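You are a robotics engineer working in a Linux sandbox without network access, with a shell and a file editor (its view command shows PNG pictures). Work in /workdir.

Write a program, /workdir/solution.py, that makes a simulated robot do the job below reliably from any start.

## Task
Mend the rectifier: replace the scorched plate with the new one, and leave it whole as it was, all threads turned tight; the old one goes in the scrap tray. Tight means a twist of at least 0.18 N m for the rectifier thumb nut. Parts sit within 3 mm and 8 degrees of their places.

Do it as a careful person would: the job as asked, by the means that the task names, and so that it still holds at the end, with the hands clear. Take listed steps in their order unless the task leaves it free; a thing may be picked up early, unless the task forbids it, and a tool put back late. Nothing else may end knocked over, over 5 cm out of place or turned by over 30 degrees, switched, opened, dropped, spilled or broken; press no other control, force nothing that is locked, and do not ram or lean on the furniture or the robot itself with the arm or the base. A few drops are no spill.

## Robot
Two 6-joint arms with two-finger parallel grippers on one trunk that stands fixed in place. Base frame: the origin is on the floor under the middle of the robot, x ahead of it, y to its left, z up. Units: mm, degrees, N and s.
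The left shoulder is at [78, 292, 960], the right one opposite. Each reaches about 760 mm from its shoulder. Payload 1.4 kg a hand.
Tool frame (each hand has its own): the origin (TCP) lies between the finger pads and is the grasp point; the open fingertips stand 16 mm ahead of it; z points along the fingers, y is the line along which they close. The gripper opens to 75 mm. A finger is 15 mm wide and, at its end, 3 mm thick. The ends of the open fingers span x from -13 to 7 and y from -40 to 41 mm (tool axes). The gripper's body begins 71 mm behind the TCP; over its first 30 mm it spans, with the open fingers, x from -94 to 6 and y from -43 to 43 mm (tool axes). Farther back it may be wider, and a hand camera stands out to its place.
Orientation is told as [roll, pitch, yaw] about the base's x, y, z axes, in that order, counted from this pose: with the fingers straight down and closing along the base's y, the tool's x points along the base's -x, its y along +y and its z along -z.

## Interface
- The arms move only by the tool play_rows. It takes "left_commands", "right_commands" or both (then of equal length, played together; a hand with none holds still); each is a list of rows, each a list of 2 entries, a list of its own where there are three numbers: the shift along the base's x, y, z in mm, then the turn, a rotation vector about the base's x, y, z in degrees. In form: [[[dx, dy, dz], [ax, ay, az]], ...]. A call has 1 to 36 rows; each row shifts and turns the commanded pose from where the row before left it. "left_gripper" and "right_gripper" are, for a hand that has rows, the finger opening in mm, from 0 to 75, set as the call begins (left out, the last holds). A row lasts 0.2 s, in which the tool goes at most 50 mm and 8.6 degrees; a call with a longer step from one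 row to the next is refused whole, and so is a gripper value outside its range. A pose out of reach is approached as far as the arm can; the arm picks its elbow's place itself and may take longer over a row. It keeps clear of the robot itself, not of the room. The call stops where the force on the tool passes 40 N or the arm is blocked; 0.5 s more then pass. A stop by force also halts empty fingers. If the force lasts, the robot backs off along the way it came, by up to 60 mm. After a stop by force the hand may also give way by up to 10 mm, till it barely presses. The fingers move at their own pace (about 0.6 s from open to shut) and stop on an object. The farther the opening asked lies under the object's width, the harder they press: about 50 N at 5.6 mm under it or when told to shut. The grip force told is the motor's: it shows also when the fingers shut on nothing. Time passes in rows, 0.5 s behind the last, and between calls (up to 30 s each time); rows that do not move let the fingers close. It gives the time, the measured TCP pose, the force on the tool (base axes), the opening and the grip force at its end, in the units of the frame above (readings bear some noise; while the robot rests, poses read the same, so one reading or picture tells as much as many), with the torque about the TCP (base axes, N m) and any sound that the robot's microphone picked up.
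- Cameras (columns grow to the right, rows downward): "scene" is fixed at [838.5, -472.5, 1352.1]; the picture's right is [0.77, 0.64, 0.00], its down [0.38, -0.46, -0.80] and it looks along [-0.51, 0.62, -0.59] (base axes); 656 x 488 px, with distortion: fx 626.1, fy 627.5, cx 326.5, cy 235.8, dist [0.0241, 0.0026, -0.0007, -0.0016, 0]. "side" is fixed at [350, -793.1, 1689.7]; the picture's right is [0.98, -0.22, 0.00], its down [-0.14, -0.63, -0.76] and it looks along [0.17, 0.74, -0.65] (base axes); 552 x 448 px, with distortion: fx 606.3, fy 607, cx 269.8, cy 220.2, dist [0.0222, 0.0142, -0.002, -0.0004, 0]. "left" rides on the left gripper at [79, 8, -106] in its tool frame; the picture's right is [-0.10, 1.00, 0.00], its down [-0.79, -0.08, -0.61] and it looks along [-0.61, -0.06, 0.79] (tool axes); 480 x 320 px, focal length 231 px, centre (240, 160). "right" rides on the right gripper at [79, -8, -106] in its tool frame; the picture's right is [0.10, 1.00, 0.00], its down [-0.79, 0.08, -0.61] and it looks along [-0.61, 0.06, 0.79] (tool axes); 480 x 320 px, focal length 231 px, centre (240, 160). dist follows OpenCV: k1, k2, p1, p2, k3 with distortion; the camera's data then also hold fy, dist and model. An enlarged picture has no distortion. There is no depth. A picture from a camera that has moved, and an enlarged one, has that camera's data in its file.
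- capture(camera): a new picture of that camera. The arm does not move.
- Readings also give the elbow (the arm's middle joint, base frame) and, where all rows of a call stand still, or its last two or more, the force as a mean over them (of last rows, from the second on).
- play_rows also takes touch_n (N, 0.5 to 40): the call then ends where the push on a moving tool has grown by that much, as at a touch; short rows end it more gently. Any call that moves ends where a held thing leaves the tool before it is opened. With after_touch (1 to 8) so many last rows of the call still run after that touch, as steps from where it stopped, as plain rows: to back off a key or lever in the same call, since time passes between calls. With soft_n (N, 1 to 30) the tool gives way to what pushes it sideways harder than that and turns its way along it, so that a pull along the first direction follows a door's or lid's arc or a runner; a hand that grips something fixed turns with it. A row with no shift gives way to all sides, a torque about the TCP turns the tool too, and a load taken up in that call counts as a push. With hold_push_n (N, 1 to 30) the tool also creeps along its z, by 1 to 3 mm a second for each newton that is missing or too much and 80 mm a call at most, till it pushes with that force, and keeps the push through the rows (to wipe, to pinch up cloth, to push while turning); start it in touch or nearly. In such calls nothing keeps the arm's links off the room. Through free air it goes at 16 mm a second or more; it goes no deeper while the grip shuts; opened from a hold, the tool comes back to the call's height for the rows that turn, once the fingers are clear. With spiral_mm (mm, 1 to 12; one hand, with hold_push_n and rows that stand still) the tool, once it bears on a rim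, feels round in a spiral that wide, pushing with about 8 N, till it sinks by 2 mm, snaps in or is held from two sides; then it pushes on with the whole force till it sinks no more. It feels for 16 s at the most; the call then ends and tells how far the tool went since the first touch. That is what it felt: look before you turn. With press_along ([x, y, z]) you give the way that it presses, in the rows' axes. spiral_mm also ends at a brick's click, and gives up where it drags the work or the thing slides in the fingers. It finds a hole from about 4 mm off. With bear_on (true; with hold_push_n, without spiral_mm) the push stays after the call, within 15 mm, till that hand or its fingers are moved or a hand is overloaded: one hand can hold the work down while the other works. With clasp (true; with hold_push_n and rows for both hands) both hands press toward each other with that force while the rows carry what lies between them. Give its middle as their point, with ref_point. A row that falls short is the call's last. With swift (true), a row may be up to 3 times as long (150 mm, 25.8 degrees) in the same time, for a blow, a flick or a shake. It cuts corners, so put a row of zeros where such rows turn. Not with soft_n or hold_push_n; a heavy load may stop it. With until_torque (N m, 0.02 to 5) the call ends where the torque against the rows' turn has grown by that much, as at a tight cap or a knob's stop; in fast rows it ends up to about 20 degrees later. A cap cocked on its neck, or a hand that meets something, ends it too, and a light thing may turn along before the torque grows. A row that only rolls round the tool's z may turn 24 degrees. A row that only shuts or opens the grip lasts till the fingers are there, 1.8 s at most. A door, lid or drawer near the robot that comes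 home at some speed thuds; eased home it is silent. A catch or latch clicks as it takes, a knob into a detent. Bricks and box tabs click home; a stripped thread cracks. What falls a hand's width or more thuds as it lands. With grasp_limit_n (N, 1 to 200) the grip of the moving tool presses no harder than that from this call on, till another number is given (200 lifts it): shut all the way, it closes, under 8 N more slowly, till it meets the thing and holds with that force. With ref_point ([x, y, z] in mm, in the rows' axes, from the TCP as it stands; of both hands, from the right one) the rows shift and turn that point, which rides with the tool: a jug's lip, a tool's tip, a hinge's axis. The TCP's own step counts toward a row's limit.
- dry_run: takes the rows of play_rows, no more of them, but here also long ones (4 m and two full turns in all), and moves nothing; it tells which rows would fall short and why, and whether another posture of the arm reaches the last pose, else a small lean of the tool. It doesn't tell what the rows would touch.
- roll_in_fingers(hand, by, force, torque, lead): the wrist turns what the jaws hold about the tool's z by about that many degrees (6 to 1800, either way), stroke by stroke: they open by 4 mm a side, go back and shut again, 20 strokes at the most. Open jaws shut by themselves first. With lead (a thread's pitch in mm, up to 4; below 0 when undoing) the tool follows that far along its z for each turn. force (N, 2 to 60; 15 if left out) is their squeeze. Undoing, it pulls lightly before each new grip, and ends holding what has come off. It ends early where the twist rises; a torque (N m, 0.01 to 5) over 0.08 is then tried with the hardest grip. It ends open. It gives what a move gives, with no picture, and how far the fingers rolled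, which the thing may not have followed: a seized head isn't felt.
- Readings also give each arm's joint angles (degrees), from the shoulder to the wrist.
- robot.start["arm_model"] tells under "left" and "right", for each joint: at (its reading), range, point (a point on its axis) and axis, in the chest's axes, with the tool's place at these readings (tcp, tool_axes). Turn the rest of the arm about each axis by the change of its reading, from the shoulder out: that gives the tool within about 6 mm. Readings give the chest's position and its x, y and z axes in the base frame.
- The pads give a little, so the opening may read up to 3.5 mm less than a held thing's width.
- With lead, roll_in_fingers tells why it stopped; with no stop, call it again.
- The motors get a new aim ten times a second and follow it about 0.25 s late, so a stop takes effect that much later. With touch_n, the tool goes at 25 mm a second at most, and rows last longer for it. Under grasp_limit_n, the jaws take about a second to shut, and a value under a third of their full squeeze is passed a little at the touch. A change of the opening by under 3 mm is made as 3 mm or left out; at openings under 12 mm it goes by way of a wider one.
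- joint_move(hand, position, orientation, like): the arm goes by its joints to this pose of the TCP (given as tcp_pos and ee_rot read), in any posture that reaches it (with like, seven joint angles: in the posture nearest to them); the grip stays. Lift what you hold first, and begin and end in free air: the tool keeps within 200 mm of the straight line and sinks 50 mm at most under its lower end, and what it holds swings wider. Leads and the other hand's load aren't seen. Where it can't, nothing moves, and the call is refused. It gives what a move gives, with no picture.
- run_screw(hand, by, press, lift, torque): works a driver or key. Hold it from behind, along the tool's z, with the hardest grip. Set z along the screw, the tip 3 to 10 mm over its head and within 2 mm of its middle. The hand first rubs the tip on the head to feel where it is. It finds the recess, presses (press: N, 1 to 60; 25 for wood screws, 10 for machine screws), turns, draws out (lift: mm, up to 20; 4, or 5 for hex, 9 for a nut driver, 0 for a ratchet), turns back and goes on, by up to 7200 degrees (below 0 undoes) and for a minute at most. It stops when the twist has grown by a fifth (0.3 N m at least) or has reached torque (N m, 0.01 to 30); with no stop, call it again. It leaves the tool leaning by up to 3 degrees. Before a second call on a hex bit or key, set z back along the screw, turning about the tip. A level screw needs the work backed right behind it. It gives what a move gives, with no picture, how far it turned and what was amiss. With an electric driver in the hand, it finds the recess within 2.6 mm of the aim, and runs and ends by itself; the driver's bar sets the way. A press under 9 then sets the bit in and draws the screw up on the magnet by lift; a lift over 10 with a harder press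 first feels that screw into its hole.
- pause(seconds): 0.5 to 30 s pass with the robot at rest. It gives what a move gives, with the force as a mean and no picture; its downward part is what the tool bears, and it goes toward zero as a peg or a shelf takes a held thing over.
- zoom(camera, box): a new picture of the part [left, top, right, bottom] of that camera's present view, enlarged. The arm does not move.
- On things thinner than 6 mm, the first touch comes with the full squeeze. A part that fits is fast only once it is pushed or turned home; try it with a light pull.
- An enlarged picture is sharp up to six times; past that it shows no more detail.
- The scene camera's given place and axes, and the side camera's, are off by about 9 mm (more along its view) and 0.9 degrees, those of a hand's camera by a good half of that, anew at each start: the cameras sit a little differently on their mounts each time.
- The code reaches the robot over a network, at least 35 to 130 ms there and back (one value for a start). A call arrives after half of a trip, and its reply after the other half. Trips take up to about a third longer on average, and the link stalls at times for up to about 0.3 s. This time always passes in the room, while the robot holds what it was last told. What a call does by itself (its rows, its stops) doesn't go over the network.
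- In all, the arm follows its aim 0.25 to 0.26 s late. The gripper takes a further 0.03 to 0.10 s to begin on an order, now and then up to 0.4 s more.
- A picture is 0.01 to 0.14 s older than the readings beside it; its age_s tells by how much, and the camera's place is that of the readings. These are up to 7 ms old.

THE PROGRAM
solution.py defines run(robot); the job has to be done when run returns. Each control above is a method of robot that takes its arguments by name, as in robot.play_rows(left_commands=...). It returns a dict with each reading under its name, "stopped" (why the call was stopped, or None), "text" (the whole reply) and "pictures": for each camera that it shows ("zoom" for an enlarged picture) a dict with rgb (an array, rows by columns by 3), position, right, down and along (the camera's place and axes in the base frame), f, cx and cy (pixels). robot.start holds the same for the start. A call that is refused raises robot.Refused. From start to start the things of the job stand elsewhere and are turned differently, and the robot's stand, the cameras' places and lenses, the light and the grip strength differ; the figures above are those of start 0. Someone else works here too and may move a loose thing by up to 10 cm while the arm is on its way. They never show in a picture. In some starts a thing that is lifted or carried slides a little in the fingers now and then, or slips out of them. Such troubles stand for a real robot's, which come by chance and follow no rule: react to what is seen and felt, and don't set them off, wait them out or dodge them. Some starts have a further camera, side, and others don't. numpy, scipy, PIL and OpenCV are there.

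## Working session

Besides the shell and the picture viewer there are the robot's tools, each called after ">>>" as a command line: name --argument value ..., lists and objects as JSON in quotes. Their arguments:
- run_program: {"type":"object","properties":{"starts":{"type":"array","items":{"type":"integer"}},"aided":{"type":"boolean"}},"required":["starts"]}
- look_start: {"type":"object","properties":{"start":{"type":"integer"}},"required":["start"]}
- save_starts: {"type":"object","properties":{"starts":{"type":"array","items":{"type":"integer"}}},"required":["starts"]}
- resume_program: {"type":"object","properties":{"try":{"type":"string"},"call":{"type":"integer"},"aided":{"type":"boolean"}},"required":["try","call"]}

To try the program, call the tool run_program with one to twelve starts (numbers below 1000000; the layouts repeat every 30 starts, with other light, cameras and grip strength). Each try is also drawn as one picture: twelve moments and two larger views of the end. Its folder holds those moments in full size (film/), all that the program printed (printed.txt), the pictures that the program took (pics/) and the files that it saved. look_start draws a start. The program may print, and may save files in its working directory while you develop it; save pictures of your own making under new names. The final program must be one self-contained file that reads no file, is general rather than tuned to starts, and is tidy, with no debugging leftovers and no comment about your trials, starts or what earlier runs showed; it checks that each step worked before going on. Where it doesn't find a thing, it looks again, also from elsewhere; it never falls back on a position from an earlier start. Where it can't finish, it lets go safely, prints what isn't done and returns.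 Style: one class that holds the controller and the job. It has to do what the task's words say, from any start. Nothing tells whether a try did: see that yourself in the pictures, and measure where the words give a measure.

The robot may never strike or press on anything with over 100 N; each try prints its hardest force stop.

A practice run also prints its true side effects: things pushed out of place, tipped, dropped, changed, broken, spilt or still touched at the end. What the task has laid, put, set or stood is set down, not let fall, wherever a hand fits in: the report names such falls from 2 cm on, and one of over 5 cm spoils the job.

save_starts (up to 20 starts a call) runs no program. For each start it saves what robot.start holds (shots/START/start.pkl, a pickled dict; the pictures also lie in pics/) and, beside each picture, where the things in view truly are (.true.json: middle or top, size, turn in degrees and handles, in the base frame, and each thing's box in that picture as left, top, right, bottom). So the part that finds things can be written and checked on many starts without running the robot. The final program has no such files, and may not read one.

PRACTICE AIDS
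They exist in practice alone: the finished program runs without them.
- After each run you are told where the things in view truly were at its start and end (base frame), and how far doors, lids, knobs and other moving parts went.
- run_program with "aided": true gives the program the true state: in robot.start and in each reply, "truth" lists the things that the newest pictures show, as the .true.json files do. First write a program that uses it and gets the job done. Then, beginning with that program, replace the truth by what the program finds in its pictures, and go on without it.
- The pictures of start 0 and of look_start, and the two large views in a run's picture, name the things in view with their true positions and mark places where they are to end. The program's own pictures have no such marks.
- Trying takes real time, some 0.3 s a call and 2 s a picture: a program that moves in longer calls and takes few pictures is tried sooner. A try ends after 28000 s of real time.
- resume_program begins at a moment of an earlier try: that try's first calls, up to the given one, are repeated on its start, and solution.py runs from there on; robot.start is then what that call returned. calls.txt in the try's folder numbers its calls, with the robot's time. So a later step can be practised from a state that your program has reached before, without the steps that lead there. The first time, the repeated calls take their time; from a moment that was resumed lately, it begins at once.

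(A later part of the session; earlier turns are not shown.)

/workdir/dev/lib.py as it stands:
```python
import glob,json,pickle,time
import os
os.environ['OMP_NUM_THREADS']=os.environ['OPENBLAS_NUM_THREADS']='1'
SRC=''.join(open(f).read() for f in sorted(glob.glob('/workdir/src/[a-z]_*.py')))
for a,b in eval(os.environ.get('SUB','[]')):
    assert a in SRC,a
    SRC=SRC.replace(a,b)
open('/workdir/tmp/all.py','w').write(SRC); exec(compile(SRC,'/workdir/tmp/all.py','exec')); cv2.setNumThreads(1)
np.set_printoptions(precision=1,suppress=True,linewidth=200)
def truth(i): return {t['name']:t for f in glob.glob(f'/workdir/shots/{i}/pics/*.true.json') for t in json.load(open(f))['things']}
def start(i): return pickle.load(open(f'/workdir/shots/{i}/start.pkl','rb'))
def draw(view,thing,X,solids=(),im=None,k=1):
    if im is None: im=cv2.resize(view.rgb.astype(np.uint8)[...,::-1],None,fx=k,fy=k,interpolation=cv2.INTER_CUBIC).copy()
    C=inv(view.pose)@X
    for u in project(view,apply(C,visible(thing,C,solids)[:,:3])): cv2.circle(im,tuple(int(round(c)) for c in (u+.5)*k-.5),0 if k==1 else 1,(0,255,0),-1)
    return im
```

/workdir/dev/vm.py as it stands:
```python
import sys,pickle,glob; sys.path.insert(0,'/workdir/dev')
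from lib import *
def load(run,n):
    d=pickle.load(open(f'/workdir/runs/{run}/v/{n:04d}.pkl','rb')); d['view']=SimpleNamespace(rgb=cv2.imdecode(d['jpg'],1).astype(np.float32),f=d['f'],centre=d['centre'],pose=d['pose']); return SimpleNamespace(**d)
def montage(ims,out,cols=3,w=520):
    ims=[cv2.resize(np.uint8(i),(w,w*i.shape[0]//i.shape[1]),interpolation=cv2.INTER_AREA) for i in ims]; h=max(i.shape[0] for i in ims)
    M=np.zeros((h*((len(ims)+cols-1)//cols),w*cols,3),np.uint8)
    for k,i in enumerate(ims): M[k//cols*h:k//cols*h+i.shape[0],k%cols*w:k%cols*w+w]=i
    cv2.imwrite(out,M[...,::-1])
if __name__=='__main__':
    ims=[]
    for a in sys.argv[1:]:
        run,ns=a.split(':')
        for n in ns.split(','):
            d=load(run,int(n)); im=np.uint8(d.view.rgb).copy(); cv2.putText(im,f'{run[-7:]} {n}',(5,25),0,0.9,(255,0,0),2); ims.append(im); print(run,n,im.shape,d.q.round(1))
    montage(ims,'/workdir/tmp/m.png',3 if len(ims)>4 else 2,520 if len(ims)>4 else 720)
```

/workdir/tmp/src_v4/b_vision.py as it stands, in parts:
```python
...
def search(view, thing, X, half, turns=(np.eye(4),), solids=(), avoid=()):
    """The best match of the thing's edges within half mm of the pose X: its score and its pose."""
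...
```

```bash
cd /workdir && grep -v 'bench ' runs/031_start90/printed.txt | awk '$1>=95 && $1<=165 || /Trouble/' | cut -c1-200 | grep -v 'stack \[' | head -70; awk '$1>=104 && $1<=122' runs/031_start90/plays.txt | cut -c1-200
```

```text
  95  224.9         < stroke -72.4 37.6 125.6 0 -> None tip S[ -0.5  -3.3 131. ]y81 gap 24.5 F [-1.5, 0.2, -0.4] T -0.04
  97  228.1         < comes_off 125.9 37.6 -> False tip S[ -0.5  -3.  131.1]y82 gap 24.5 F [2.8, -1.1, 2.8] T -0.01
  99  235.5         < stroke -72.4 37.6 125.9 0 -> None tip S[ -0.9  -4.9 129.9]y81 gap 24.8 F [-1.3, -0.4, -0.1] T -0.05
 101  238.7         < comes_off 126.2 37.6 -> False tip S[ -0.6  -4.9 130.3]y82 gap 24.8 F [0.7, -0.8, 1.1] T -0.03
 103  246.3         < stroke -72.4 37.6 126.2 0 -> None tip S[ -0.6  -4.  131.3]y82 gap 24.7 F [-2.7, -0.1, 0.0] T -0.04
 105  249.5         < comes_off 126.5 37.6 -> False tip S[ -0.3  -3.7 131.6]y82 gap 24.7 F [3.4, -1.2, 3.0] T 0.0
 107  252.9         < see_on_stud view thumb nut -> S[  0.    0.  126.3]y-0 
 108  257.5         < stroke -72.4 37.6 126.3 0 -> None tip S[ -0.8  -3.5 132. ]y82 gap 24.5 F [-2.1, 1.5, 0.0] T -0.06
 110  260.6         < comes_off 126.6 37.6 -> False tip S[ -0.9  -3.  132.1]y83 gap 24.5 F [-0.5, 0.3, 2.1] T 0.0
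 112  268.1         < stroke -72.4 37.6 126.6 0 -> None tip S[ -1.1  -3.7 131.9]y82 gap 24.8 F [-4.1, 1.9, -0.7] T -0.05
 114  271.3         < comes_off 126.9 37.6 -> False tip S[ -0.7  -3.8 130.2]y82 gap 24.8 F [1.1, -0.9, 0.3] T 0.0
 116  278.6         !! play_rows stopped in row 13 (left hand): the held thing left the tool; the commanded pose is now the measured one []
 116  278.6         XX stroke -72.4 37.6 126.9 0 RuntimeError('stopped in row 13 (left hand): the held thing left the tool; the commanded pose is now the measured one') tip S[  4.7  12.9 137.4]y79 gap
 116  278.6       XX unscrew  RuntimeError('stopped in row 13 (left hand): the held thing left the tool; the commanded pose is now the measured one') tip S[  4.7  12.9 137.4]y79 gap 16.7 F [0.4, 0.6, 
 116  278.6     XX take_off thumb nut RuntimeError('stopped in row 13 (left hand): the held thing left the tool; the commanded pose is now the measured one') tip S[  4.7  12.9 137.4]y79 gap 16.7 F [0.
 116  278.6   XX bring thumb nut park RuntimeError('stopped in row 13 (left hand): the held thing left the tool; the commanded pose is now the measured one') tip S[  4.7  12.9 137.4]y79 gap 16.7 F [0.
 116  278.6 XX take_apart  RuntimeError('stopped in row 13 (left hand): the held thing left the tool; the commanded pose is now the measured one') tip S[  4.7  12.9 137.4]y79 gap 16.7 F [0.4, 0.6, 1.1
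Trouble: stopped in row 13 (left hand): the held thing left the tool; the commanded pose is now the measured one
 116  278.6 recover 
 116  278.6   let_go 
 117  279.6     < release  -> None tip S[  4.8  12.6 137.5]y79 gap 47.8 F [2.1, -0.8, 1.3] T 0.03
 119  283.3   < see_on_stud view thumb nut -> S[  0.    0.  127.4]y-0 
 119  283.3 take_apart 
 119  283.3   bring thumb nut park
 119  283.3     take_off thumb nut
 119  283.3       unscrew 
 121  286.5         < nut_arc  -> (-77.2,42.8) 
 123  290.0         < see_on_stud view thumb nut -> S[  0.    0.  126.2]y-0 
 125  295.2         < settle S[ -3.2   2.4 131.2]y-36 (2.5,2.5,2.2) -> None tip S[ -2.7   0.6 131.7]y-37 gap 43.7 F [3.3, -0.9, 1.2] T -0.01
 126  299.0         !! play_rows stopped in row 14 (left hand): the held thing left the tool; the commanded pose is now the measured one []
 126  299.0         XX stroke -77.2 42.8 126.2 12.0 RuntimeError('stopped in row 14 (left hand): the held thing left the tool; the commanded pose is now the measured one') tip S[  4.9  14.4 128.8]y77 
 126  299.0       XX unscrew  RuntimeError('stopped in row 14 (left hand): the held thing left the tool; the commanded pose is now the measured one') tip S[  4.9  14.4 128.8]y77 gap 16.8 F [1.2, -0.5,
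 126  299.0     XX take_off thumb nut RuntimeError('stopped in row 14 (left hand): the held thing left the tool; the commanded pose is now the measured one') tip S[  4.9  14.4 128.8]y77 gap 16.8 F [1.
 126  299.0   XX bring thumb nut park RuntimeError('stopped in row 14 (left hand): the held thing left the tool; the commanded pose is now the measured one') tip S[  4.9  14.4 128.8]y77 gap 16.8 F [1.
 126  299.0 XX take_apart  RuntimeError('stopped in row 14 (left hand): the held thing left the tool; the commanded pose is now the measured one') tip S[  4.9  14.4 128.8]y77 gap 16.8 F [1.2, -0.5, -0
Trouble: stopped in row 14 (left hand): the held thing left the tool; the commanded pose is now the measured one
 126  299.0 recover 
 126  299.0   let_go 
 127  300.0     < release  -> None tip S[  6.7  14.9 128.2]y76 gap 47.8 F [2.5, -1.0, 0.1] T 0.04
 129  303.5   < see_on_stud view thumb nut -> S[  0.    0.  128.2]y-0 
 129  303.5 take_apart 
 129  303.5   bring thumb nut park
 129  303.5     take_off thumb nut
 129  303.5       unscrew 
 131  306.5         < nut_arc  -> (-77.1,42.9) 
 133  309.6         < see_on_stud view thumb nut -> S[  0.    0.  126.4]y0 
 135  314.4         < settle S[ -3.2   2.4 131.4]y-37 (2.5,2.5,2.2) -> None tip S[ -2.3   0.  130.1]y-39 gap 43.9 F [1.9, -0.8, 0.3] T -0.01
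 136  317.5         !! play_rows stopped in row 12 (left hand): the held thing left the tool; the commanded pose is now the measured one []
 136  317.5         XX stroke -77.1 42.9 126.4 12.0 RuntimeError('stopped in row 12 (left hand): the held thing left the tool; the commanded pose is now the measured one') tip S[ 11.8   9.1 132.1]y54 
 136  317.5       XX unscrew  RuntimeError('stopped in row 12 (left hand): the held thing left the tool; the commanded pose is now the measured one') tip S[ 11.8   9.1 132.1]y54 gap 17.9 F [-2.2, 2.2,
 136  317.5     XX take_off thumb nut RuntimeError('stopped in row 12 (left hand): the held thing left the tool; the commanded pose is now the measured one') tip S[ 11.8   9.1 132.1]y54 gap 17.9 F [-2
 136  317.5   XX bring thumb nut park RuntimeError('stopped in row 12 (left hand): the held thing left the tool; the commanded pose is now the measured one') tip S[ 11.8   9.1 132.1]y54 gap 17.9 F [-2
 136  317.5 XX take_apart  RuntimeError('stopped in row 12 (left hand): the held thing left the tool; the commanded pose is now the measured one') tip S[ 11.8   9.1 132.1]y54 gap 17.9 F [-2.2, 2.2, -0
Trouble: stopped in row 12 (left hand): the held thing left the tool; the commanded pose is now the measured one
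 136  317.5 recover 
 136  317.5   let_go 
 137  318.5     < release  -> None tip S[ 10.6  10.3 132.6]y54 gap 46.9 F [-0.3, -0.5, 0.2] T 0.02
 139  321.4   < see_on_stud view thumb nut -> S[  0.    0.  127.6]y0 
 139  321.4 take_apart 
 139  321.4   bring thumb nut park
 139  321.4     take_off thumb nut
 139  321.4       unscrew 
 141  324.6         < nut_arc  -> (-77.0,43.0) 
 143  328.3         < see_on_stud view thumb nut -> S[  0.   0. 126.]y-0 
 146  335.4         < settle S[ -3.1   2.5 131. ]y-40 (2.5,2.5,2.2) -> None tip S[ -3.7   1.7 131.4]y-40 gap 43.9 F [1.8, -0.7, 0.9] T -0.02
 147  339.6         !! play_rows stopped in row 13 (left hand): the held thing left the tool; the commanded pose is now the measured one []
 147  339.6         XX stroke -77.0 43.0 126.0 12.0 RuntimeError('stopped in row 13 (left hand): the held thing left the tool; the commanded pose is now the measured one') tip S[  4.4  12.2 130.2]y71 
 147  339.6       XX unscrew  RuntimeError('stopped in row 13 (left hand): the held thing left the tool; the commanded pose is now the measured one') tip S[  4.4  12.2 130.2]y71 gap 16.8 F [-2.0, 0.6,
 147  339.6     XX take_off thumb nut RuntimeError('stopped in row 13 (left hand): the held thing left the tool; the commanded pose is now the measured one') tip S[  4.4  12.2 130.2]y71 gap 16.8 F [-2
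 147  339.6   XX bring thumb nut park RuntimeError('stopped in row 13 (left hand): the held thing left the tool; the commanded pose is now the measured one') tip S[  4.4  12.2 130.2]y71 gap 16.8 F [-2
104 6 [ 19.2  54.8  44.4  69.1 104.1  58.8] [-0.04  0.98  0.1  -0.35 -0.09  0.19] [-0.1 -0.1 -8.7] 24.7 [-3.0, 1.4, -2.2]
105 4 [ 19.2  54.   46.   67.7 104.1  58.7] [-0.04  0.43 -0.83  0.57 -0.07  0.1 ] [0.3 0.2 0. ] 24.7 [3.4, -1.2, 3.0]
106 13 [ 15.5  53.2  47.5  66.3  70.8 -51.3] [ 0.04 -0.21  0.44 -0.75  0.11  0.58] [ 1.4  0.4 -0. ] 43.5 [0.5, 0.2, -1.0]
108 16 [ 19.1  53.4  46.9  66.9 103.8  57.7] [-0.15 -0.11  0.03 -0.12 -0.38 -0.93] [-0.3  0.4  0.8] 24.5 [-2.1, 1.5, 0.0]
109 6 [ 19.1  54.7  44.3  69.1 104.   58.7] [-0.13  0.91  0.04 -0.3  -0.19  0.07] [-0.3  0.4 -7.9] 24.5 [-2.7, 1.6, 0.0]
110 4 [ 19.2  53.4  47.   67.  104.4  58.7] [-0.03 -0.15  0.18 -0.13  0.23  0.05] [-0.4  0.9  0.6] 24.5 [-0.5, 0.3, 2.1]
111 13 [ 15.5  53.3  47.8  66.2  70.8 -51.3] [ 0.03 -0.08  0.67 -0.81  0.12  0.53] [ 0.5  0.2 -2.2] 44.4 [-1.1, 0.1, -1.2]
112 16 [ 19.1  53.3  47.3  66.8 103.8  58. ] [-0.16 -0.28  0.44 -0.35 -0.38 -0.63] [-0.5  0.3  0.3] 24.8 [-4.1, 1.9, -0.7]
113 6 [ 19.1  54.4  44.1  69.5 104.   58.8] [-0.15  0.59 -0.09 -0.   -0.17  0.15] [-0.6  0.5 -4.7] 24.8 [0.2, 0.3, -0.5]
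114 4 [ 19.2  53.8  46.6  67.2 104.2  58.5] [-0.01  0.26 -0.12  0.01 -0.   -0.17] [-0.1  0.1 -1.7] 24.8 [1.1, -0.9, 0.3]
115 13 [ 15.5  53.1  47.6  66.2  70.8 -51.4] [ 0.06 -0.27  0.57 -0.88  0.1   0.42] [ 1.7  0.4 -0. ] 43.9 [-0.8, 0.1, 0.1]
116 16 [ 18.5  52.3  48.3  62.7 105.5  54.2] [0. 0. 0. 0. 0. 0.] [0. 0. 0.] 16.7 [0.4, 0.6, 1.1]
117 1 [ 18.6  52.3  48.3  62.7 105.5  54.2] [ 0.04 -0.01 -0.01 -0.    0.01 -0.02] [ 0.2 -0.3  0.1] 47.8 [2.1, -0.8, 1.3]
118 15 [17.8 47.9 52.8 59.1 88.   5.8] [ 0.29  1.15 -0.42  0.45 -0.36 -0.18] [ 0.3 -3.8 -7.9] 47.8 [2.0, -0.7, 0.3]
120 11 [ 16.5  48.4  51.5  61.   78.1 -23.3] [ 0.23  0.04 -0.58  0.5   0.08  0.29] [ 1.  -1.8  2.2] 43.7 [-2.5, 0.6, -0.5]
122 8 [ 15.4  55.2  39.2  74.3  70.  -56.8] [ 0.22  0.08 -0.81  0.35  0.24  0.36] [ 1.6 -0.7  2.9] 43.7 [-0.9, -0.2, -0.1]
```

```bash
cd /workdir && grep -h 'twist\|tighten\|stack' runs/031_start106/printed.txt | awk '$1>=405' | cut -c1-150;  grep -B3 -A22 -m1 '!! play' runs/031_start107/printed.txt | cut -c1-190
```

```text
 405  850.0     < tighten  -> False 
 407  853.6     stack [398.   67.3 740.2] d [-0.1 -0.2 -0.1] fix [ 0.1  0.1 -0.5] yaw -45.2 (-1, 0, 1) q=0.92
 407  853.6     tighten 121.7 30.6 -99.4 [..]
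 409  858.1       twist 0.03 aim 55.9 is 56.6 tip S[ -1.4  -1.4 128.3]y57 gap 24.1 F [0.5, -0.4, 3.1] T 0.03
 410  860.5       twist 0.01 aim 35.9 is 36.3 tip S[ -2.1  -1.  127.9]y36 gap 24.1 F [0.6, 0.4, 0.9] T 0.01
 411  862.7       twist 0.05 aim 15.9 is 16.3 tip S[ -2.6   0.2 127.7]y16 gap 24.1 F [-0.1, -0.3, 0.7] T 0.05
 412  864.9       twist 0.01 aim -4.1 is -3.8 tip S[ -2.9   1.2 127.6]y-4 gap 24.1 F [0.6, 0.3, 1.8] T 0.01
 413  867.1       twist 0.05 aim -24.1 is -23.9 tip S[ -2.9   2.2 127.4]y-24 gap 24.1 F [-2.3, 0.0, -0.7] T 0.04
 414  869.4       twist 0.04 aim -44.1 is -43.9 tip S[ -2.2   2.9 127.4]y-44 gap 24.1 F [0.0, -0.6, 1.0] T 0.04
 415  871.2       twist 0.06 aim -54.1 is -54.1 tip S[ -1.9   3.2 127.4]y-54 gap 24.1 F [-0.8, -0.3, 1.5] T 0.06
 416  872.6     < tighten  -> False 
 417  876.2     tighten 121.4 30.6 -99.4 [..]
 419  879.9       twist 0.05 aim 55.9 is 56.6 tip S[ -2.4  -1.9 128. ]y57 gap 24.6 F [-0.4, 0.3, 1.3] T 0.05
 420  882.1       twist 0.02 aim 35.9 is 36.6 tip S[ -3.4  -1.  127.8]y37 gap 24.6 F [0.3, 0.4, 1.4] T 0.02
 421  884.3       twist 0.00 aim 15.9 is 16.3 tip S[ -3.8  -0.3 127.7]y16 gap 24.6 F [-0.9, 0.2, 2.0] T 0.0
 422  886.5       twist 0.02 aim -4.1 is -3.6 tip S[ -4.3   1.6 127.3]y-4 gap 24.6 F [-1.1, -0.3, 0.6] T 0.02
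 423  888.8       twist 0.03 aim -24.1 is -23.7 tip S[ -3.9   2.8 127.4]y-24 gap 24.6 F [0.2, 0.6, 0.9] T 0.03
 424  891.0       twist 0.04 aim -44.1 is -43.7 tip S[ -3.1   4.  127.3]y-44 gap 24.6 F [0.2, 0.1, 0.7] T 0.04
 425  892.8       twist 0.05 aim -54.1 is -54.1 tip S[ -2.8   4.3 127.3]y-54 gap 24.6 F [-2.7, 0.8, -0.5] T 0.04
 426  894.1     < tighten  -> False 
 428  897.8     stack [398.2  67.3 740.1] d [ 0.2  0.  -0. ] fix [-0.1 -0.  -0.4] yaw -45.2 (-1, 0, 1) q=0.92
 431  904.3     tighten 120.7 30.6 -99.4 [..]
 433  908.0       twist 0.07 aim 55.9 is 56.0 tip S[ -3.5  -2.9 125.9]y56 gap 24.6 F [-0.1, -1.0, 1.6] T 0.07
 434  910.3       twist 0.06 aim 35.9 is 36.1 tip S[ -5.   -2.2 125.6]y36 gap 24.6 F [0.3, 0.9, 1.0] T 0.06
 435  912.5       twist -0.00 aim 15.9 is 16.3 tip S[ -5.5  -0.9 125.4]y16 gap 24.6 F [-0.9, 1.0, 1.0] T 0.0
 436  914.7       twist 0.06 aim -4.1 is -3.3 tip S[ -5.9   0.8 125.2]y-3 gap 24.6 F [-0.8, -0.1, 0.8] T 0.06
 437  916.9       twist 0.11 aim -24.1 is -22.9 tip S[ -5.9   3.4 125.1]y-23 gap 24.6 F [-1.4, 1.0, 2.2] T 0.1
 438  919.1       twist 0.29 aim -44.1 is -41.8 tip S[ -7.4   7.7 125.2]y-42 gap 24.6 F [-1.9, 0.8, -0.1] T 0.27
 439  920.7       twist 0.29 aim -50.1 is -47.6 tip S[ -6.7   7.8 124.4]y-48 gap 24.6 F [-1.9, 1.2, 5.7] T 0.27
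 440  922.3       twist 0.29 aim -54.1 is -51.6 tip S[ -6.7   8.3 124.3]y-52 gap 24.6 F [-3.2, 2.1, 4.0] T 0.26
 441  923.9     < tighten  -> False 
 442  927.6     tighten 120.4 30.6 -99.4 [..]
 444  930.9       twist 0.40 aim 69.9 is 72.2 tip S[ -6.1  -2.  125. ]y72 gap 24.4 F [-2.0, 0.3, 5.7] T 0.4
 445  932.3     < tighten  -> True 
 449  937.8     stack [400.5  74.1 740. ] d [ 2.3  6.8 -0.1] fix [-0.2 -0.7 -0.1] yaw -45.2 (-1, 0, 1) q=0.83
 157  360.6       < lift_off  -> None tip S[ -5.8  -0.1 146.9]y-0 gap 48.6 F [0.1, 0.2, 1.0] T 0.02
 157  360.6     park plate
 157  360.6       < parking_pose [..] -> S[ -41.9 -103.9    2.8]y0 
 158  365.0       !! play_rows stopped in row 17 (left hand): the held thing left the tool; the commanded pose is now the measured one []
 158  365.0     XX park plate RuntimeError('stopped in row 17 (left hand): the held thing left the tool; the commanded pose is now the measured one') tip S[ -44.5 -103.    14.7]y0 gap 42.9 F
 158  365.0   XX bring plate park RuntimeError('stopped in row 17 (left hand): the held thing left the tool; the commanded pose is now the measured one') tip S[ -44.5 -103.    14.7]y0 gap 42
 158  365.0 XX take_apart  RuntimeError('stopped in row 17 (left hand): the held thing left the tool; the commanded pose is now the measured one') tip S[ -44.5 -103.    14.7]y0 gap 42.9 F [-
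Trouble: stopped in row 17 (left hand): the held thing left the tool; the commanded pose is now the measured one
 158  365.0 recover 
 158  365.0   let_go 
 159  366.0     < release  -> None tip S[ -43.8 -102.5   14.8]y0 gap 71.8 F [-0.4, 0.4, -0.7] T 0.0
 163  373.3   stack [402.8  65.1 738.2] d [-0.2 -0.2 -0.1] fix [0.1 0.1 0.7] yaw -45.2 None q=0.91
 164  373.3   find plate
 166  379.6     bench plate 100 True S[ -77.4 -167.2    0. ]y11 -> S[ -45.1 -100.1    1.2]y90 q=0.91
 166  379.6     look_closely plate 0.6
 168  384.1       bench plate 30 True S[ -44.5 -100.3    0.5]y0 -> S[ -45.5 -101.1    2.6]y0 q=0.92
 168  384.1     < look_closely  -> True 
 168  384.1 take_apart 
 168  384.1   bring plate park
 168  384.1     pick_up plate
 168  384.1       < way_to_grip plate -> (S[ -43.8 -101.3    1. ]y0,G[-4.   0.   1.8]y0p0,72) 
 170  387.7       bench plate 20 True S[ -43.8 -101.3    1. ]y0 -> S[ -45.2 -101.7    2.5]y0 q=0.92
 172  392.3       < settle S[ -47.6 -101.9    7.8]y0 (1.6,2.0,2.0) -> None tip S[ -49.1 -102.     7.6]y0 gap 71.8 F [-0.5, 0.3, 0.8] T 0.0
 174  395.5       < grasp plate S[ -43.6 -101.9    1. ]y0 G[-4.   0.   1.8]y0p0 -> None tip S[ -50.2 -101.3    3.7]y0 gap 48.6 F [0.5, 0.3, 0.3] T -0.04
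 174  395.5     park plate
 174  395.5       < parking_pose [..] -> S[ -43.7 -103.8    3.7]y0 
```

```bash
cd /workdir && grep -B6 -A22 -m1 '!! play' runs/031_start117/printed.txt | cut -c1-190; grep -h 'parking_pose' runs/031_start117/printed.txt | cut -c1-120 | tail -16;  grep -B8 -A8 -m1 'XX settle' runs/031_start117/printed.txt | cut -c1-190
```

```text
 183  387.4     take_off spacer
 185  392.1       stack [425.8  66.  737.2] d [-0.5  0.4 -0.5] fix [ 0.1 -0.2 -0.6] yaw -45.1 None q=0.89
 185  392.1       < see_on_stud view spacer -> S[ 0.   0.  82.5]y-0 
 187  395.9       stack [424.1  65.4 738.2] d [-1.6 -0.7  0.9] fix [ 0.7  0.3 -1. ] yaw -44.8 None q=0.90
 189  400.2       < settle S[-3.5 -2.  82.3]y30 (1.6,2.0,1.3) -> None tip S[-3.1 -3.  81.7]y30 gap 37.9 F [0.2, -0.4, 0.5] T 0.0
 190  401.2       < grasp spacer S[ 0.   0.  79.5]y30 G[-4.   0.   2.8]y0p0 -> None tip S[-4.3 -1.8 81.5]y30 gap 14.0 F [-0.3, -0.1, 0.8] T 0.02
 191  404.2       !! play_rows stopped in row 12 (left hand): the held thing left the tool; the commanded pose is now the measured one []
 191  404.2       XX lift_off  RuntimeError('stopped in row 12 (left hand): the held thing left the tool; the commanded pose is now the measured one') tip S[ -2.6  -0.9 144.8]y30 gap 8.3 F [
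 191  404.2     XX take_off spacer RuntimeError('stopped in row 12 (left hand): the held thing left the tool; the commanded pose is now the measured one') tip S[ -2.6  -0.9 144.8]y30 gap 8.3
 191  404.2   XX bring spacer park RuntimeError('stopped in row 12 (left hand): the held thing left the tool; the commanded pose is now the measured one') tip S[ -2.6  -0.9 144.8]y30 gap 8.3
 191  404.2 XX take_apart  RuntimeError('stopped in row 12 (left hand): the held thing left the tool; the commanded pose is now the measured one') tip S[ -2.6  -0.9 144.8]y30 gap 8.3 F [0.9,
Trouble: stopped in row 12 (left hand): the held thing left the tool; the commanded pose is now the measured one
 191  404.2 recover 
 191  404.2   let_go 
 192  405.2     < release  -> None tip S[ -3.3  -1.1 144.6]y30 gap 38.3 F [-0.3, 0.7, 0.0] T -0.01
 194  407.2   < see_on_stud view spacer -> S[ 0.   0.  80.3]y0 
 194  407.2 take_apart 
 194  407.2   bring spacer park
 194  407.2     take_off spacer
 196  409.5       stack [424.8  65.9 738.2] d [0.7 0.6 0.1] fix [-0.4 -0.3 -0.7] yaw -45.1 None q=0.89
 196  409.5       < see_on_stud view spacer -> S[ 0.   0.  80.2]y-0 
 198  412.4       stack [424.   65.7 738.9] d [-0.8 -0.2  0.7] fix [ 0.4  0.1 -1.1] yaw -44.8 None q=0.87
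 202  420.9       < settle S[-3.5 -2.  82.3]y30 (1.6,2.0,1.3) -> None tip S[-4.5 -2.4 81.7]y30 gap 38.3 F [-0.8, 1.3, -0.3] T -0.01
 203  422.1       < grasp spacer S[ 0.   0.  79.5]y30 G[-4.   0.   2.8]y0p0 -> None tip S[-4.7 -2.5 81.7]y30 gap 14.0 F [-0.9, -1.0, -0.2] T 0.01
 204  425.8       < lift_off  -> None tip S[ -4.8  -1.6 148.5]y30 gap 14.0 F [0.4, -0.7, 0.3] T -0.02
 204  425.8     park spacer
 204  425.8       < parking_pose [..] -> S[ -50.3 -158.4    3.2]y0 
 206  431.5       < release  -> None tip S[ -56.2 -155.7    2.9]y-0 gap 38.0 F [-0.3, 0.8, 0.3] T -0.03
 208  433.0       bench spacer 12 True S[ -51.  -155.7    0. ]y-0 -> S[ -48.3 -154.3   -0. ]y-0 q=0.66
  77  115.5   < parking_pose <itertools.product object at 0x7fcc86e73080> -> S[ -44. -104.    3.]y0 
  77  115.5   < parking_pose <itertools.product object at 0x7fcc86e501c0> -> S[  36. -104.    3.]y0 
  77  115.5   < parking_pose <itertools.product object at 0x7fcc86e73080> -> S[ -84. -104.    3.]y-0 
  77  115.5   XX parking_pose <itertools.product object at 0x7fcc86dfb100> RuntimeError('there is no room on the bench')
  77  115.5   < parking_pose <itertools.product object at 0x7fcc86e65b00> -> S[-124.  -80.    6.]y0 
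  77  115.5   < parking_pose <itertools.product object at 0x7fcc86e0c700> -> S[ -84. -104.    3.]y-0 
  77  115.5   < parking_pose <itertools.product object at 0x7fcc86e65980> -> S[ -44. -104.    3.]y0 
  77  115.5   < parking_pose <itertools.product object at 0x7fcc86e65b80> -> S[  -4. -104.    3.]y0 
  77  115.5   < parking_pose <itertools.product object at 0x7fcc86e65b00> -> S[  44.  -104.     2.8]y0 
  77  115.5   < parking_pose <itertools.product object at 0x7fcc86e65c00> -> S[ -52.  -160.     3.8]y0 
 132  281.7       < parking_pose [..] -> S[-123.   -79.9    6. ]y0 
 143  303.3       < parking_pose [..] -> S[ -84.4 -104.4    3.2]y0 
 156  329.1       < parking_pose [..] -> S[ -44.7 -103.9    2.7]y0 
 168  355.7       < parking_pose [..] -> S[  -3.6 -103.     3.7]y0 
 179  380.0       < parking_pose [..] -> S[  45.4 -103.9    2.5]y0 
 204  425.8       < parking_pose [..] -> S[ -50.3 -158.4    3.2]y0 
 332  665.1     insp new plate 72 -0.4 q=0.88
 332  665.1     insp plate 88 -0.5 q=0.92
 332  665.1     insp red lug 96 0.7 q=0.89
 332  665.1   < inspect  -> view 
 332  665.1   bring thumb nut put_on
 332  665.1     pick_up thumb nut
 332  665.1       < way_to_grip thumb nut -> (S[-129.3  -80.     0.1]y1,G[-4.  0.  5.]y0p0,47.4) 
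 334  670.3       bench thumb nut 20 True S[-129.3  -80.     0.1]y1 -> S[-129.4  -79.5    0.3]y1 q=0.77
 347  681.2       XX settle S[-133.3  -79.6   10.1]y1 (1.6,2.0,2.0) RuntimeError('the hand does not come to rest at its place') tip S[-137.5  -78.4   21.2]y1 gap 46.8 F [1.5, -0.6, 8.2] T -0
 347  681.2     XX pick_up thumb nut RuntimeError('the hand does not come to rest at its place') tip S[-137.5  -78.4   21.2]y1 gap 46.8 F [1.5, -0.6, 8.2] T -0.07
 347  681.2   XX bring thumb nut put_on RuntimeError('the hand does not come to rest at its place') tip S[-137.5  -78.4   21.2]y1 gap 46.8 F [1.5, -0.6, 8.2] T -0.07
 347  681.2 XX put_together  RuntimeError('the hand does not come to rest at its place') tip S[-137.5  -78.4   21.2]y1 gap 46.8 F [1.5, -0.6, 8.2] T -0.07
Trouble: the hand does not come to rest at its place
 347  681.2 recover 
 347  681.2   let_go 
 347  681.2 put_together 
 347  681.2   inspect 5
```

```bash
cd /workdir && cat > tmp/nt.py <<'E'
import sys,os; sys.path.insert(0,'/workdir/dev')
from vm import *
run=sys.argv[1]; a,b=int(sys.argv[2]),int(sys.argv[3])
for f in sorted(os.listdir(f'/workdir/runs/{run}/v')):
    n=int(f[:4])
    if a<=n<=b:
        d=load(run,n); T={t['name']:t for t in d.truth}
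        print(n,*[(k[-5:],T[k]['centre'],T[k]['yaw'],T[k].get('tilt')) for k in ('rectifier thumb nut','rectifier block') if k in T])
E
python tmp/nt.py 031_start90 100 160; python tmp/nt.py 031_start98 85 131; grep -v 'bench ' runs/031_start90/printed.txt | awk '$1>=148 && $1<=165' | cut -c1-160 | grep -v 'stack \['; grep -h 'comes_off' runs/031_*/printed.txt runs/027_*/printed.txt | wc -l
```

```text
 148  340.7     < release  -> None tip S[  4.5  12.3 130.5]y71 gap 47.9 F [-1.8, -0.2, -0.5] T 0.03
 150  344.2   < see_on_stud view thumb nut -> S[  0.   0. 128.]y0 
 150  344.2 take_apart 
 150  344.2   bring thumb nut park
 150  344.2     take_off thumb nut
 150  344.2       unscrew 
 152  347.0         < nut_arc  -> (-76.9,43.1) 
 154  350.2         < see_on_stud view thumb nut -> S[  0.    0.  126.2]y0 
 156  355.0         < settle S[ -3.1   2.6 131.2]y-40 (2.5,2.5,2.2) -> None tip S[ -2.6   1.  130.5]y-40 gap 43.9 F [-1.0, 0.1, 0.0] T -0.01
 157  359.3         < stroke -76.9 43.1 126.2 12.0 -> None tip S[ -0.   -3.9 132.4]y80 gap 24.8 F [0.4, 0.1, -0.7] T 0.0
 158  361.1         < comes_off 126.6 43.1 -> True tip S[ -0.4  -3.4 144.5]y80 gap 24.8 F [1.3, -1.1, -0.5] T -0.06
 159  362.6       < lift_off  -> None tip S[ -0.3  -3.6 154.3]y80 gap 24.8 F [-0.5, -0.2, -0.9] T -0.01
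 159  362.6     park thumb nut
 159  362.6       < parking_pose [..] -> S[ -36.4 -102.7    6. ]y0 
 161  370.2       < release  -> None tip S[ -38.9 -103.2    6. ]y1 gap 47.9 F [-0.1, 0.2, 0.4] T 0.0
 163  371.8   bring pressure ring park
 163  371.8     take_off pressure ring
 165  376.3       < see_on_stud view pressure ring -> S[  0.    0.  111.6]y0 
133Traceback (most recent call last):
  File "/workdir/tmp/nt.py", line 2, in <module>
    from vm import *
  File "/workdir/dev/vm.py", line 2, in <module>
    from lib import *
  File "/workdir/dev/lib.py", line 8, in <module>
    open('/workdir/tmp/all.py','w').write(SRC); exec(compile(SRC,'/workdir/tmp/all.py','exec')); cv2.setNumThreads(1)
                                                ~~~~^^^^^^^^^^^^^^^^^^^^^^^^^^^^^^^^^^^^^^^^^^^
  File "/workdir/tmp/all.py", line 8, in <module>
    from scipy.ndimage import maximum_filter1d
    from ._support_alternative_backends import *
    from scipy._lib._array_api import (
        is_cupy, is_jax, scipy_namespace_for, SCIPY_ARRAY_API
    )
    from scipy._lib.array_api_compat import (
    ...<11 lines>...
    )
    from numpy import *  # noqa: F403  # pyright: ignore[reportWildcardImportFromLibrary]
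    ^^^^^^^^^^^^^^^^^^^
  File "<frozen importlib._bootstrap>", line 1418, in _handle_fromlist
  File "<frozen importlib._bootstrap>", line 1420, in _handle_fromlist
    import numpy.f2py as f2py
    from . import diagnose, f2py2e
    from . import (
    ...<8 lines>...
    )
    from .crackfortran import markoutercomma
    from pathlib import Path
    from ._local import *
    import ntpath
  File "<frozen importlib._bootstrap>", line 1360, in _find_and_load
  File "<frozen importlib._bootstrap>", line 1331, in _find_and_load_unlocked
  File "<frozen importlib._bootstrap>", line 935, in _load_unlocked
  File "<frozen importlib._bootstrap>", line 1176, in exec_module
  File "<frozen ntpath>", line 172, in <module>
  File "/workdir/tmp/nt.py", line 7, in <module>
    d=load(run,n); T={t['name']:t for t in d.truth}
      ^^^^
NameError: name 'load' is not defined. Did you mean: 'float'?
Traceback (most recent call last):
  File "/workdir/tmp/nt.py", line 2, in <module>
    from vm import *
  File "/workdir/dev/vm.py", line 2, in <module>
    from lib import *
  File "/workdir/dev/lib.py", line 8, in <module>
    open('/workdir/tmp/all.py','w').write(SRC); exec(compile(SRC,'/workdir/tmp/all.py','exec')); cv2.setNumThreads(1)
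                                                ~~~~^^^^^^^^^^^^^^^^^^^^^^^^^^^^^^^^^^^^^^^^^^^
  File "/workdir/tmp/all.py", line 8, in <module>
    from scipy.ndimage import maximum_filter1d
  File "/workdir/tmp/nt.py", line 7, in <module>
    d=load(run,n); T={t['name']:t for t in d.truth}
      ^^^^
NameError: name 'load' is not defined. Did you mean: 'float'?
```

```bash
cd /workdir && cat > tmp/co.py <<'E'
import glob,re,numpy as np
for run in sorted(glob.glob('runs/031_*')+glob.glob('runs/027_*')):
    pl={}
    for l in open(run+'/plays.txt'):
        g=re.findall(r'\[(.*?)\]',l); pl[int(l.split()[0])]=np.array(g[2].split(),float)
    out=[]; ns=0
    for l in open(run+'/printed.txt'):
        if '< stroke' in l: ns+=1; m=re.search(r'stroke (\S+) (\S+) (\S+).*tip S\[(.*?)\]',l); last=float(m[4].split()[2]); arc=float(m[2])-float(m[1])
        if 'take_off pressure' in l: break
        m=re.match(r'\s*(\d+).*comes_off (\S+) \S+ -> (\w+)',l)
        if m:
            n=int(m[1])-(m[3]=='False'); lag=pl[n][2]; top=float(m[2])+14+lag
            out.append(f"{ns*arc/360:.1f}:{top-last:.1f}/{-lag:.0f}{'T' if m[3]=='True' else ''}")
    print(run[5:],*out[-7:])
E
python tmp/co.py
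```

```text
027_start43 3.6:0.2/9 4.0:0.1/9 4.3:0.2/9 5.8:0.0/10 6.1:8.6/1T
027_start61 5.4:0.3/6 5.8:0.4/6 6.1:6.8/2T
027_start64 5.4:0.9/6 5.8:0.6/7 6.1:9.5/-4T
027_start66 5.8:0.4/7 6.1:11.7/-4T
027_start67 5.4:0.7/8 5.8:0.6/9 6.1:8.6/0T
027_start68 4.0:0.7/10 4.3:0.7/9 4.6:0.6/10 5.5:0.6/8 5.8:0.4/9 6.1:4.7/3T
027_start69 5.8:0.2/10 6.1:7.6/1T
027_start70 5.4:0.6/8 5.8:0.2/9 6.1:7.1/0T
027_start74 5.4:0.3/8 5.8:0.6/8 6.1:7.7/0T
027_start77 5.8:0.5/8 6.1:8.5/-0T
027_start80 4.7:0.1/9 5.1:-0.1/8 5.4:0.1/8 5.8:0.2/7 6.1:7.2/1T
027_start81 4.9:0.5/6 5.1:0.5/10 5.3:0.6/8 5.6:0.3/4 5.8:0.4/11 6.0:0.4/10 6.2:8.0/1T
031_start100 5.8:1.1/6 6.1:7.6/-1T
031_start102 4.8:0.6/10 5.0:0.2/10 5.2:0.2/10 5.5:0.7/7 5.8:0.6/8 6.0:0.8/9 6.2:7.1/0T
031_start106 5.4:0.6/8 5.8:0.6/8 6.1:8.9/-1T
031_start107 5.8:0.5/8 6.1:7.6/1T
031_start111 4.9:0.6/8 5.1:0.1/9 5.3:0.3/7 5.6:0.7/9 5.8:0.8/6 6.0:0.3/10 6.2:8.1/-1T
031_start117 5.4:0.5/8 5.8:0.3/8 6.1:8.2/-1T
031_start90 4.6:0.4/9 4.9:0.5/8 5.2:0.7/10 5.5:0.5/9 5.8:0.7/8 6.1:4.3/5 7.0:12.1/-4T
031_start92 5.4:0.5/7 5.8:0.5/10 6.1:9.6/-1T
031_start93 4.0:0.5/10 4.3:0.6/10 4.7:0.5/9 5.1:0.8/9 5.4:0.7/9 5.8:0.6/10 6.1:8.2/2T
031_start94 5.8:0.4/9 6.1:7.4/2T
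031_start98 5.2:0.4/9 5.5:0.3/10 5.8:0.4/10 6.1:3.5/3 6.4:0.6/10 6.7:2.9/4 7.0:5.2/4T
031_start99 5.8:0.5/10 6.1:6.9/2T
```

```bash
cd /workdir && mv tmp/nt.py tmp/nut_t.py; rm -rf tmp/__pycache__; python tmp/nut_t.py 031_start90 100 160; python tmp/nut_t.py 031_start98 85 131; for n in 126 136 147 157; do awk -v n=$n '$1==n-1 || $1==n' runs/031_start90/plays.txt | cut -c1-200; done; python dev/vm.py 031_start90:107,119,123,129 031_start98:102,115
```

```text
107 ('b nut', [548.0, 138.0, 872.0], 119.0, 0) ('block', [548.0, 138.0, 809.0], -45.0, 0)
119 ('b nut', [547.0, 139.0, 873.0], -23.0, 0) ('block', [547.0, 139.0, 809.0], -41.0, 0)
121 ('b nut', [547.0, 139.0, 873.0], -23.0, 0) ('block', [547.0, 139.0, 809.0], -41.0, 0)
123 ('b nut', [547.0, 139.0, 873.0], -23.0, 0) ('block', [547.0, 139.0, 809.0], -41.0, 0)
129 ('b nut', [547.0, 140.0, 873.0], -13.0, 0) ('block', [547.0, 140.0, 809.0], -39.0, 0)
131 ('b nut', [547.0, 140.0, 873.0], -13.0, 0) ('block', [547.0, 140.0, 809.0], -39.0, 0)
133 ('b nut', [547.0, 140.0, 873.0], -13.0, 0) ('block', [547.0, 140.0, 809.0], -39.0, 0)
139 ('b nut', [547.0, 141.0, 873.0], -13.0, 0) ('block', [547.0, 141.0, 809.0], -37.0, 0)
141 ('b nut', [547.0, 141.0, 873.0], -13.0, 0) ('block', [547.0, 141.0, 809.0], -37.0, 0)
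143 ('b nut', [547.0, 141.0, 873.0], -13.0, 0) ('block', [547.0, 141.0, 809.0], -37.0, 0)
150 ('b nut', [547.0, 141.0, 873.0], -18.0, 0) ('block', [547.0, 141.0, 809.0], -37.0, 0)
152 ('b nut', [547.0, 141.0, 873.0], -18.0, 0) ('block', [547.0, 141.0, 809.0], -37.0, 0)
154 ('b nut', [547.0, 141.0, 873.0], -18.0, 0) ('block', [547.0, 141.0, 809.0], -37.0, 0)
89 ('b nut', [548.0, 138.0, 871.0], 69.0, 0) ('block', [548.0, 138.0, 809.0], -45.0, 0)
102 ('b nut', [548.0, 138.0, 872.0], 22.0, 0) ('block', [548.0, 138.0, 809.0], -45.0, 0)
115 ('b nut', [548.0, 138.0, 873.0], -25.0, 0) ('block', [548.0, 138.0, 809.0], -45.0, 0)
131 ('b nut', [447.0, 96.0, 747.0], -167.0, 0) ('block', [543.0, 135.0, 809.0], 42.0, 0)
125 8 [ 15.5  54.4  45.2  69.6  69.9 -57.4] [ 0.27  0.02 -0.18  0.26  0.14 -0.25] [ 0.5 -1.8  0.5] 43.7 [3.3, -0.9, 1.2]
126 17 [ 18.2  52.4  50.2  61.2 105.8  55. ] [0. 0. 0. 0. 0. 0.] [0. 0. 0.] 16.8 [1.2, -0.5, -0.3]
135 8 [ 15.4  56.2  42.2  72.1  69.5 -58.5] [ 0.27  2.05 -3.62  2.91 -0.23 -1.45] [ 0.9 -2.4 -1.3] 43.9 [1.9, -0.8, 0.3]
136 17 [18.3 49.2 55.7 53.2 99.7 33.3] [0. 0. 0. 0. 0. 0.] [0. 0. 0.] 17.9 [-2.2, 2.2, -0.1]
146 8 [ 15.   53.9  46.2  69.1  69.7 -57.2] [ 0.06 -0.21  0.3  -0.02 -0.    0.01] [-0.6 -0.8  0.4] 43.9 [1.8, -0.7, 0.9]
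147 17 [ 18.1  51.3  51.8  60.3 105.5  52.9] [0. 0. 0. 0. 0. 0.] [0. 0. 0.] 16.8 [-2.0, 0.6, -0.3]
156 8 [ 15.1  54.6  45.   69.9  69.7 -57.2] [ 0.19  0.76 -1.27  0.98 -0.   -0.1 ] [ 0.5 -1.6 -0.7] 43.9 [-1.0, 0.1, 0.0]
157 17 [ 18.9  54.2  45.5  69.3 104.9  63. ] [ 0.    0.26 -0.73  0.31 -0.14 -0.86] [0.6 0.1 1.1] 24.8 [0.4, 0.1, -0.7]
031_start90 107 (320, 480, 3) [ 15.5  53.2  47.5  66.3  70.8 -51.3]
031_start90 119 (320, 480, 3) [17.8 47.9 52.8 59.1 88.   5.8]
031_start90 123 (320, 480, 3) [ 15.4  55.2  39.2  74.3  70.  -56.8]
031_start90 129 (320, 480, 3) [17.7 47.6 53.4 58.8 88.7  8.7]
031_start98 102 (320, 480, 3) [ 16.8  56.9  41.3  71.   73.7 -57.9]
031_start98 115 (320, 480, 3) [ 16.7  56.7  41.3  71.4  73.5 -58.1]
```

```bash
cd /workdir && awk '$1>=268 && $1<=274' runs/031_start98/plays.txt | cut -c1-200; grep -h 'nut' runs/031_start107/printed.txt | grep -v 'see_on_stud' | cut -c1-170 | head -14; grep -h 'parking_pose' runs/031_start107/printed.txt | cut -c1-120 | tail -16; awk '$1>=333 && $1<=347 || $1>=438' runs/031_start117/plays.txt | cut -c1-200; python - <<'E'
import sys; sys.path.insert(0,'/workdir/dev')
from lib import *
print(np.array(start(0)['arm_model']['left']['range']))
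E
```

```text
269 7 [ 17.5  53.3  54.2  58.2  77.6 -37.8] [-0.23  1.71 -3.01  2.46 -0.75  0.75] [ 0.3 -0.8 -1.1] 71.1 [-0.5, 0.6, -1.3]
271 5 [ 17.6  53.3  55.6  56.   77.7 -37.8] [-0.18  1.11 -3.84  2.99 -0.69  0.73] [3.1 0.9 7.8] 71.1 [0.1, -1.0, -0.7]
272 8 [ 17.4  53.   55.9  55.8  77.3 -37.8] [-0.35  0.84 -3.52  2.8  -1.08  0.75] [2.7 1.1 8.8] 71.1 [-2.1, 0.7, -0.2]
273 8 [ 17.7  52.5  58.2  53.5  78.2 -38.2] [-0.03  0.36 -1.18  0.53 -0.16  0.34] [2.4 1.2 2.5] 71.1 [1.3, -0.6, -0.3]
274 8 [ 17.7  52.   58.3  53.4  78.2 -38.4] [-0.05 -0.13 -1.09  0.42 -0.16  0.14] [3.2 2.2 6.3] 71.1 [-0.7, -0.1, -0.2]
  63  103.4   bring thumb nut park
  63  103.4     take_off thumb nut
  65  110.7         < nut_arc  -> (-99.3,30.7) 
 110  260.9     park thumb nut
 114  269.4       bench thumb nut 12 True S[ 129.8 -156.8    0. ]y1 -> S[ 130.9 -155.8    2.4]y1 q=0.74
 309  654.1   bring thumb nut put_on
 309  654.1     pick_up thumb nut
 309  654.1       < way_to_grip thumb nut -> (S[ 134.4 -154.2    1.6]y-14,G[-4.  0.  5.]y0p0,47.4) 
 311  660.1       bench thumb nut 20 False S[ 134.4 -154.2    1.6]y1 -> S[ 129.8 -130.2    8.4]y1 q=0.15
 312  660.1       bench thumb nut 60 False S[ 134.4 -154.2    1.6]y1 -> S[ 194.2 -109.5   -6.6]y1 q=0.52
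 312  660.1       find thumb nut
 314  664.0         bench thumb nut 100 False S[  55.4 -111.8    0. ]y11 -> S[108.4 -77.   -7.8]y11 q=0.22
 315  664.0         bench thumb nut 100 True S[212.5 -81.8   0. ]y11 -> S[ 215.9 -140.     4.3]y11 q=0.81
 315  664.0         look_closely thumb nut 0.6
  63  103.4   < parking_pose <itertools.product object at 0x7feec936e780> -> S[ -20. -160.    3.]y0 
  63  103.4   < parking_pose <itertools.product object at 0x7feec936e900> -> S[  12. -104.    3.]y0 
  63  103.4   XX parking_pose <itertools.product object at 0x7feec936ea00> RuntimeError('there is no room on the bench')
  63  103.4   < parking_pose <itertools.product object at 0x7feec936e940> -> S[ 124. -160.    6.]y-0 
  63  103.4   < parking_pose <itertools.product object at 0x7feec936ebc0> -> S[  84. -152.    3.]y0 
  63  103.4   < parking_pose <itertools.product object at 0x7feec936eb40> -> S[  44. -136.    3.]y-0 
  63  103.4   < parking_pose <itertools.product object at 0x7feec936ed00> -> S[   4. -104.    3.]y0 
  63  103.4   < parking_pose <itertools.product object at 0x7feec936eb40> -> S[ -44.  -104.     2.8]y0 
  63  103.4   < parking_pose <itertools.product object at 0x7feec936ed80> -> S[-92.  -80.    3.8]y-0 
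 110  260.9       < parking_pose [..] -> S[ 125.8 -159.6    6. ]y0 
 123  287.3       < parking_pose [..] -> S[  85.9 -152.5    3.2]y-0 
 134  308.8       < parking_pose [..] -> S[  45.8 -136.3    3.2]y0 
 146  335.2       < parking_pose [..] -> S[   7.2 -103.2    2.9]y0 
 157  360.6       < parking_pose [..] -> S[ -41.9 -103.9    2.8]y0 
 174  395.5       < parking_pose [..] -> S[ -43.7 -103.8    3.7]y0 
 185  417.4       < parking_pose [..] -> S[-87.1 -78.8   4.1]y0 
333 16 [ 42.   14.8 138.9  11.5  89.8  -1.3] [-0.34 -0.24  0.2   0.55 -0.17 -0.23] [-3.3  1.2  0. ] 46.8 [-0.7, 0.1, -0.3]
335 6 [ 41.9  16.  139.3  10.1  89.8  -1.3] [-0.33 -2.66 -0.36  3.69 -0.1  -0.16] [-4.1  1.3 11.2] 46.8 [2.7, -0.8, 9.7]
336 8 [ 41.9  16.  139.3  10.1  89.8  -1.3] [-0.33 -2.66 -0.36  3.69 -0.1  -0.16] [-4.1  1.3 11.2] 46.8 [2.4, -2.2, 8.7]
337 8 [ 41.9  16.  139.3  10.1  89.8  -1.3] [-0.33 -2.66 -0.36  3.69 -0.1  -0.16] [-4.1  1.3 11.2] 46.8 [2.5, -0.9, 8.6]
338 8 [ 41.9  16.  139.3  10.1  89.8  -1.3] [-0.33 -2.66 -0.36  3.69 -0.1  -0.16] [-4.1  1.3 11.2] 46.8 [2.3, -1.3, 8.2]
339 8 [ 41.9  16.  139.3  10.1  89.8  -1.3] [-0.33 -2.66 -0.36  3.69 -0.1  -0.16] [-4.1  1.3 11.2] 46.8 [2.6, -1.5, 8.4]
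340 8 [ 41.9  16.  139.3  10.1  89.8  -1.3] [-0.33 -2.66 -0.36  3.69 -0.1  -0.16] [-4.1  1.3 11.2] 46.8 [0.7, -0.9, 8.6]
341 8 [ 41.9  16.  139.3  10.1  89.8  -1.3] [-0.33 -2.66 -0.36  3.69 -0.1  -0.16] [-4.1  1.3 11.2] 46.8 [2.3, -1.1, 7.3]
342 8 [ 41.9  16.  139.3  10.1  89.8  -1.3] [-0.33 -2.66 -0.36  3.69 -0.1  -0.16] [-4.1  1.3 11.2] 46.8 [2.0, -1.1, 8.2]
343 8 [ 41.9  16.  139.3  10.1  89.8  -1.3] [-0.33 -2.66 -0.36  3.69 -0.1  -0.16] [-4.1  1.3 11.2] 46.8 [1.8, -1.6, 7.5]
344 8 [ 41.9  16.  139.3  10.1  89.8  -1.3] [-0.33 -2.65 -0.36  3.68 -0.1  -0.16] [-4.2  1.3 11.2] 46.8 [2.1, -0.5, 7.2]
345 8 [ 41.9  16.  139.3  10.1  89.8  -1.3] [-0.33 -2.65 -0.36  3.68 -0.1  -0.16] [-4.2  1.3 11.2] 46.8 [1.6, -1.2, 6.8]
346 8 [ 41.9  16.  139.3  10.1  89.8  -1.3] [-0.33 -2.65 -0.36  3.68 -0.1  -0.16] [-4.2  1.3 11.2] 46.8 [2.2, -0.2, 7.6]
347 8 [ 41.9  16.  139.3  10.1  89.8  -1.3] [-0.33 -2.64 -0.37  3.7  -0.1  -0.16] [-4.2  1.2 11.1] 46.8 [1.5, -0.6, 8.2]
439 9 [ 41.3  11.6 138.1  15.9  90.   -0.9] [-0.97 -3.45 -0.67  4.96  0.07  0.18] [-6.1  4.6 15.3] 46.8 [0.1, 0.5, -0.4]
441 9 [ 41.4  12.  137.6  15.8  90.   -1. ] [-0.82 -3.06 -1.05  4.89  0.08  0.17] [-4.1  4.  14.9] 46.8 [0.8, 0.2, -1.7]
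443 13 [ 31.5  -0.5 111.4  54.   91.    0.9] [-1.05  0.2  -3.2   3.21  0.44  0.19] [ 0.3  7.  12.9] 59.8 [0.5, -0.2, -0.8]
[[-148.  173.]
 [ -88.  118.]
 [   0.    0.]
 [   2.  175.]
 [ -88.   88.]
 [   2.  178.]
 [-118.  118.]]
```

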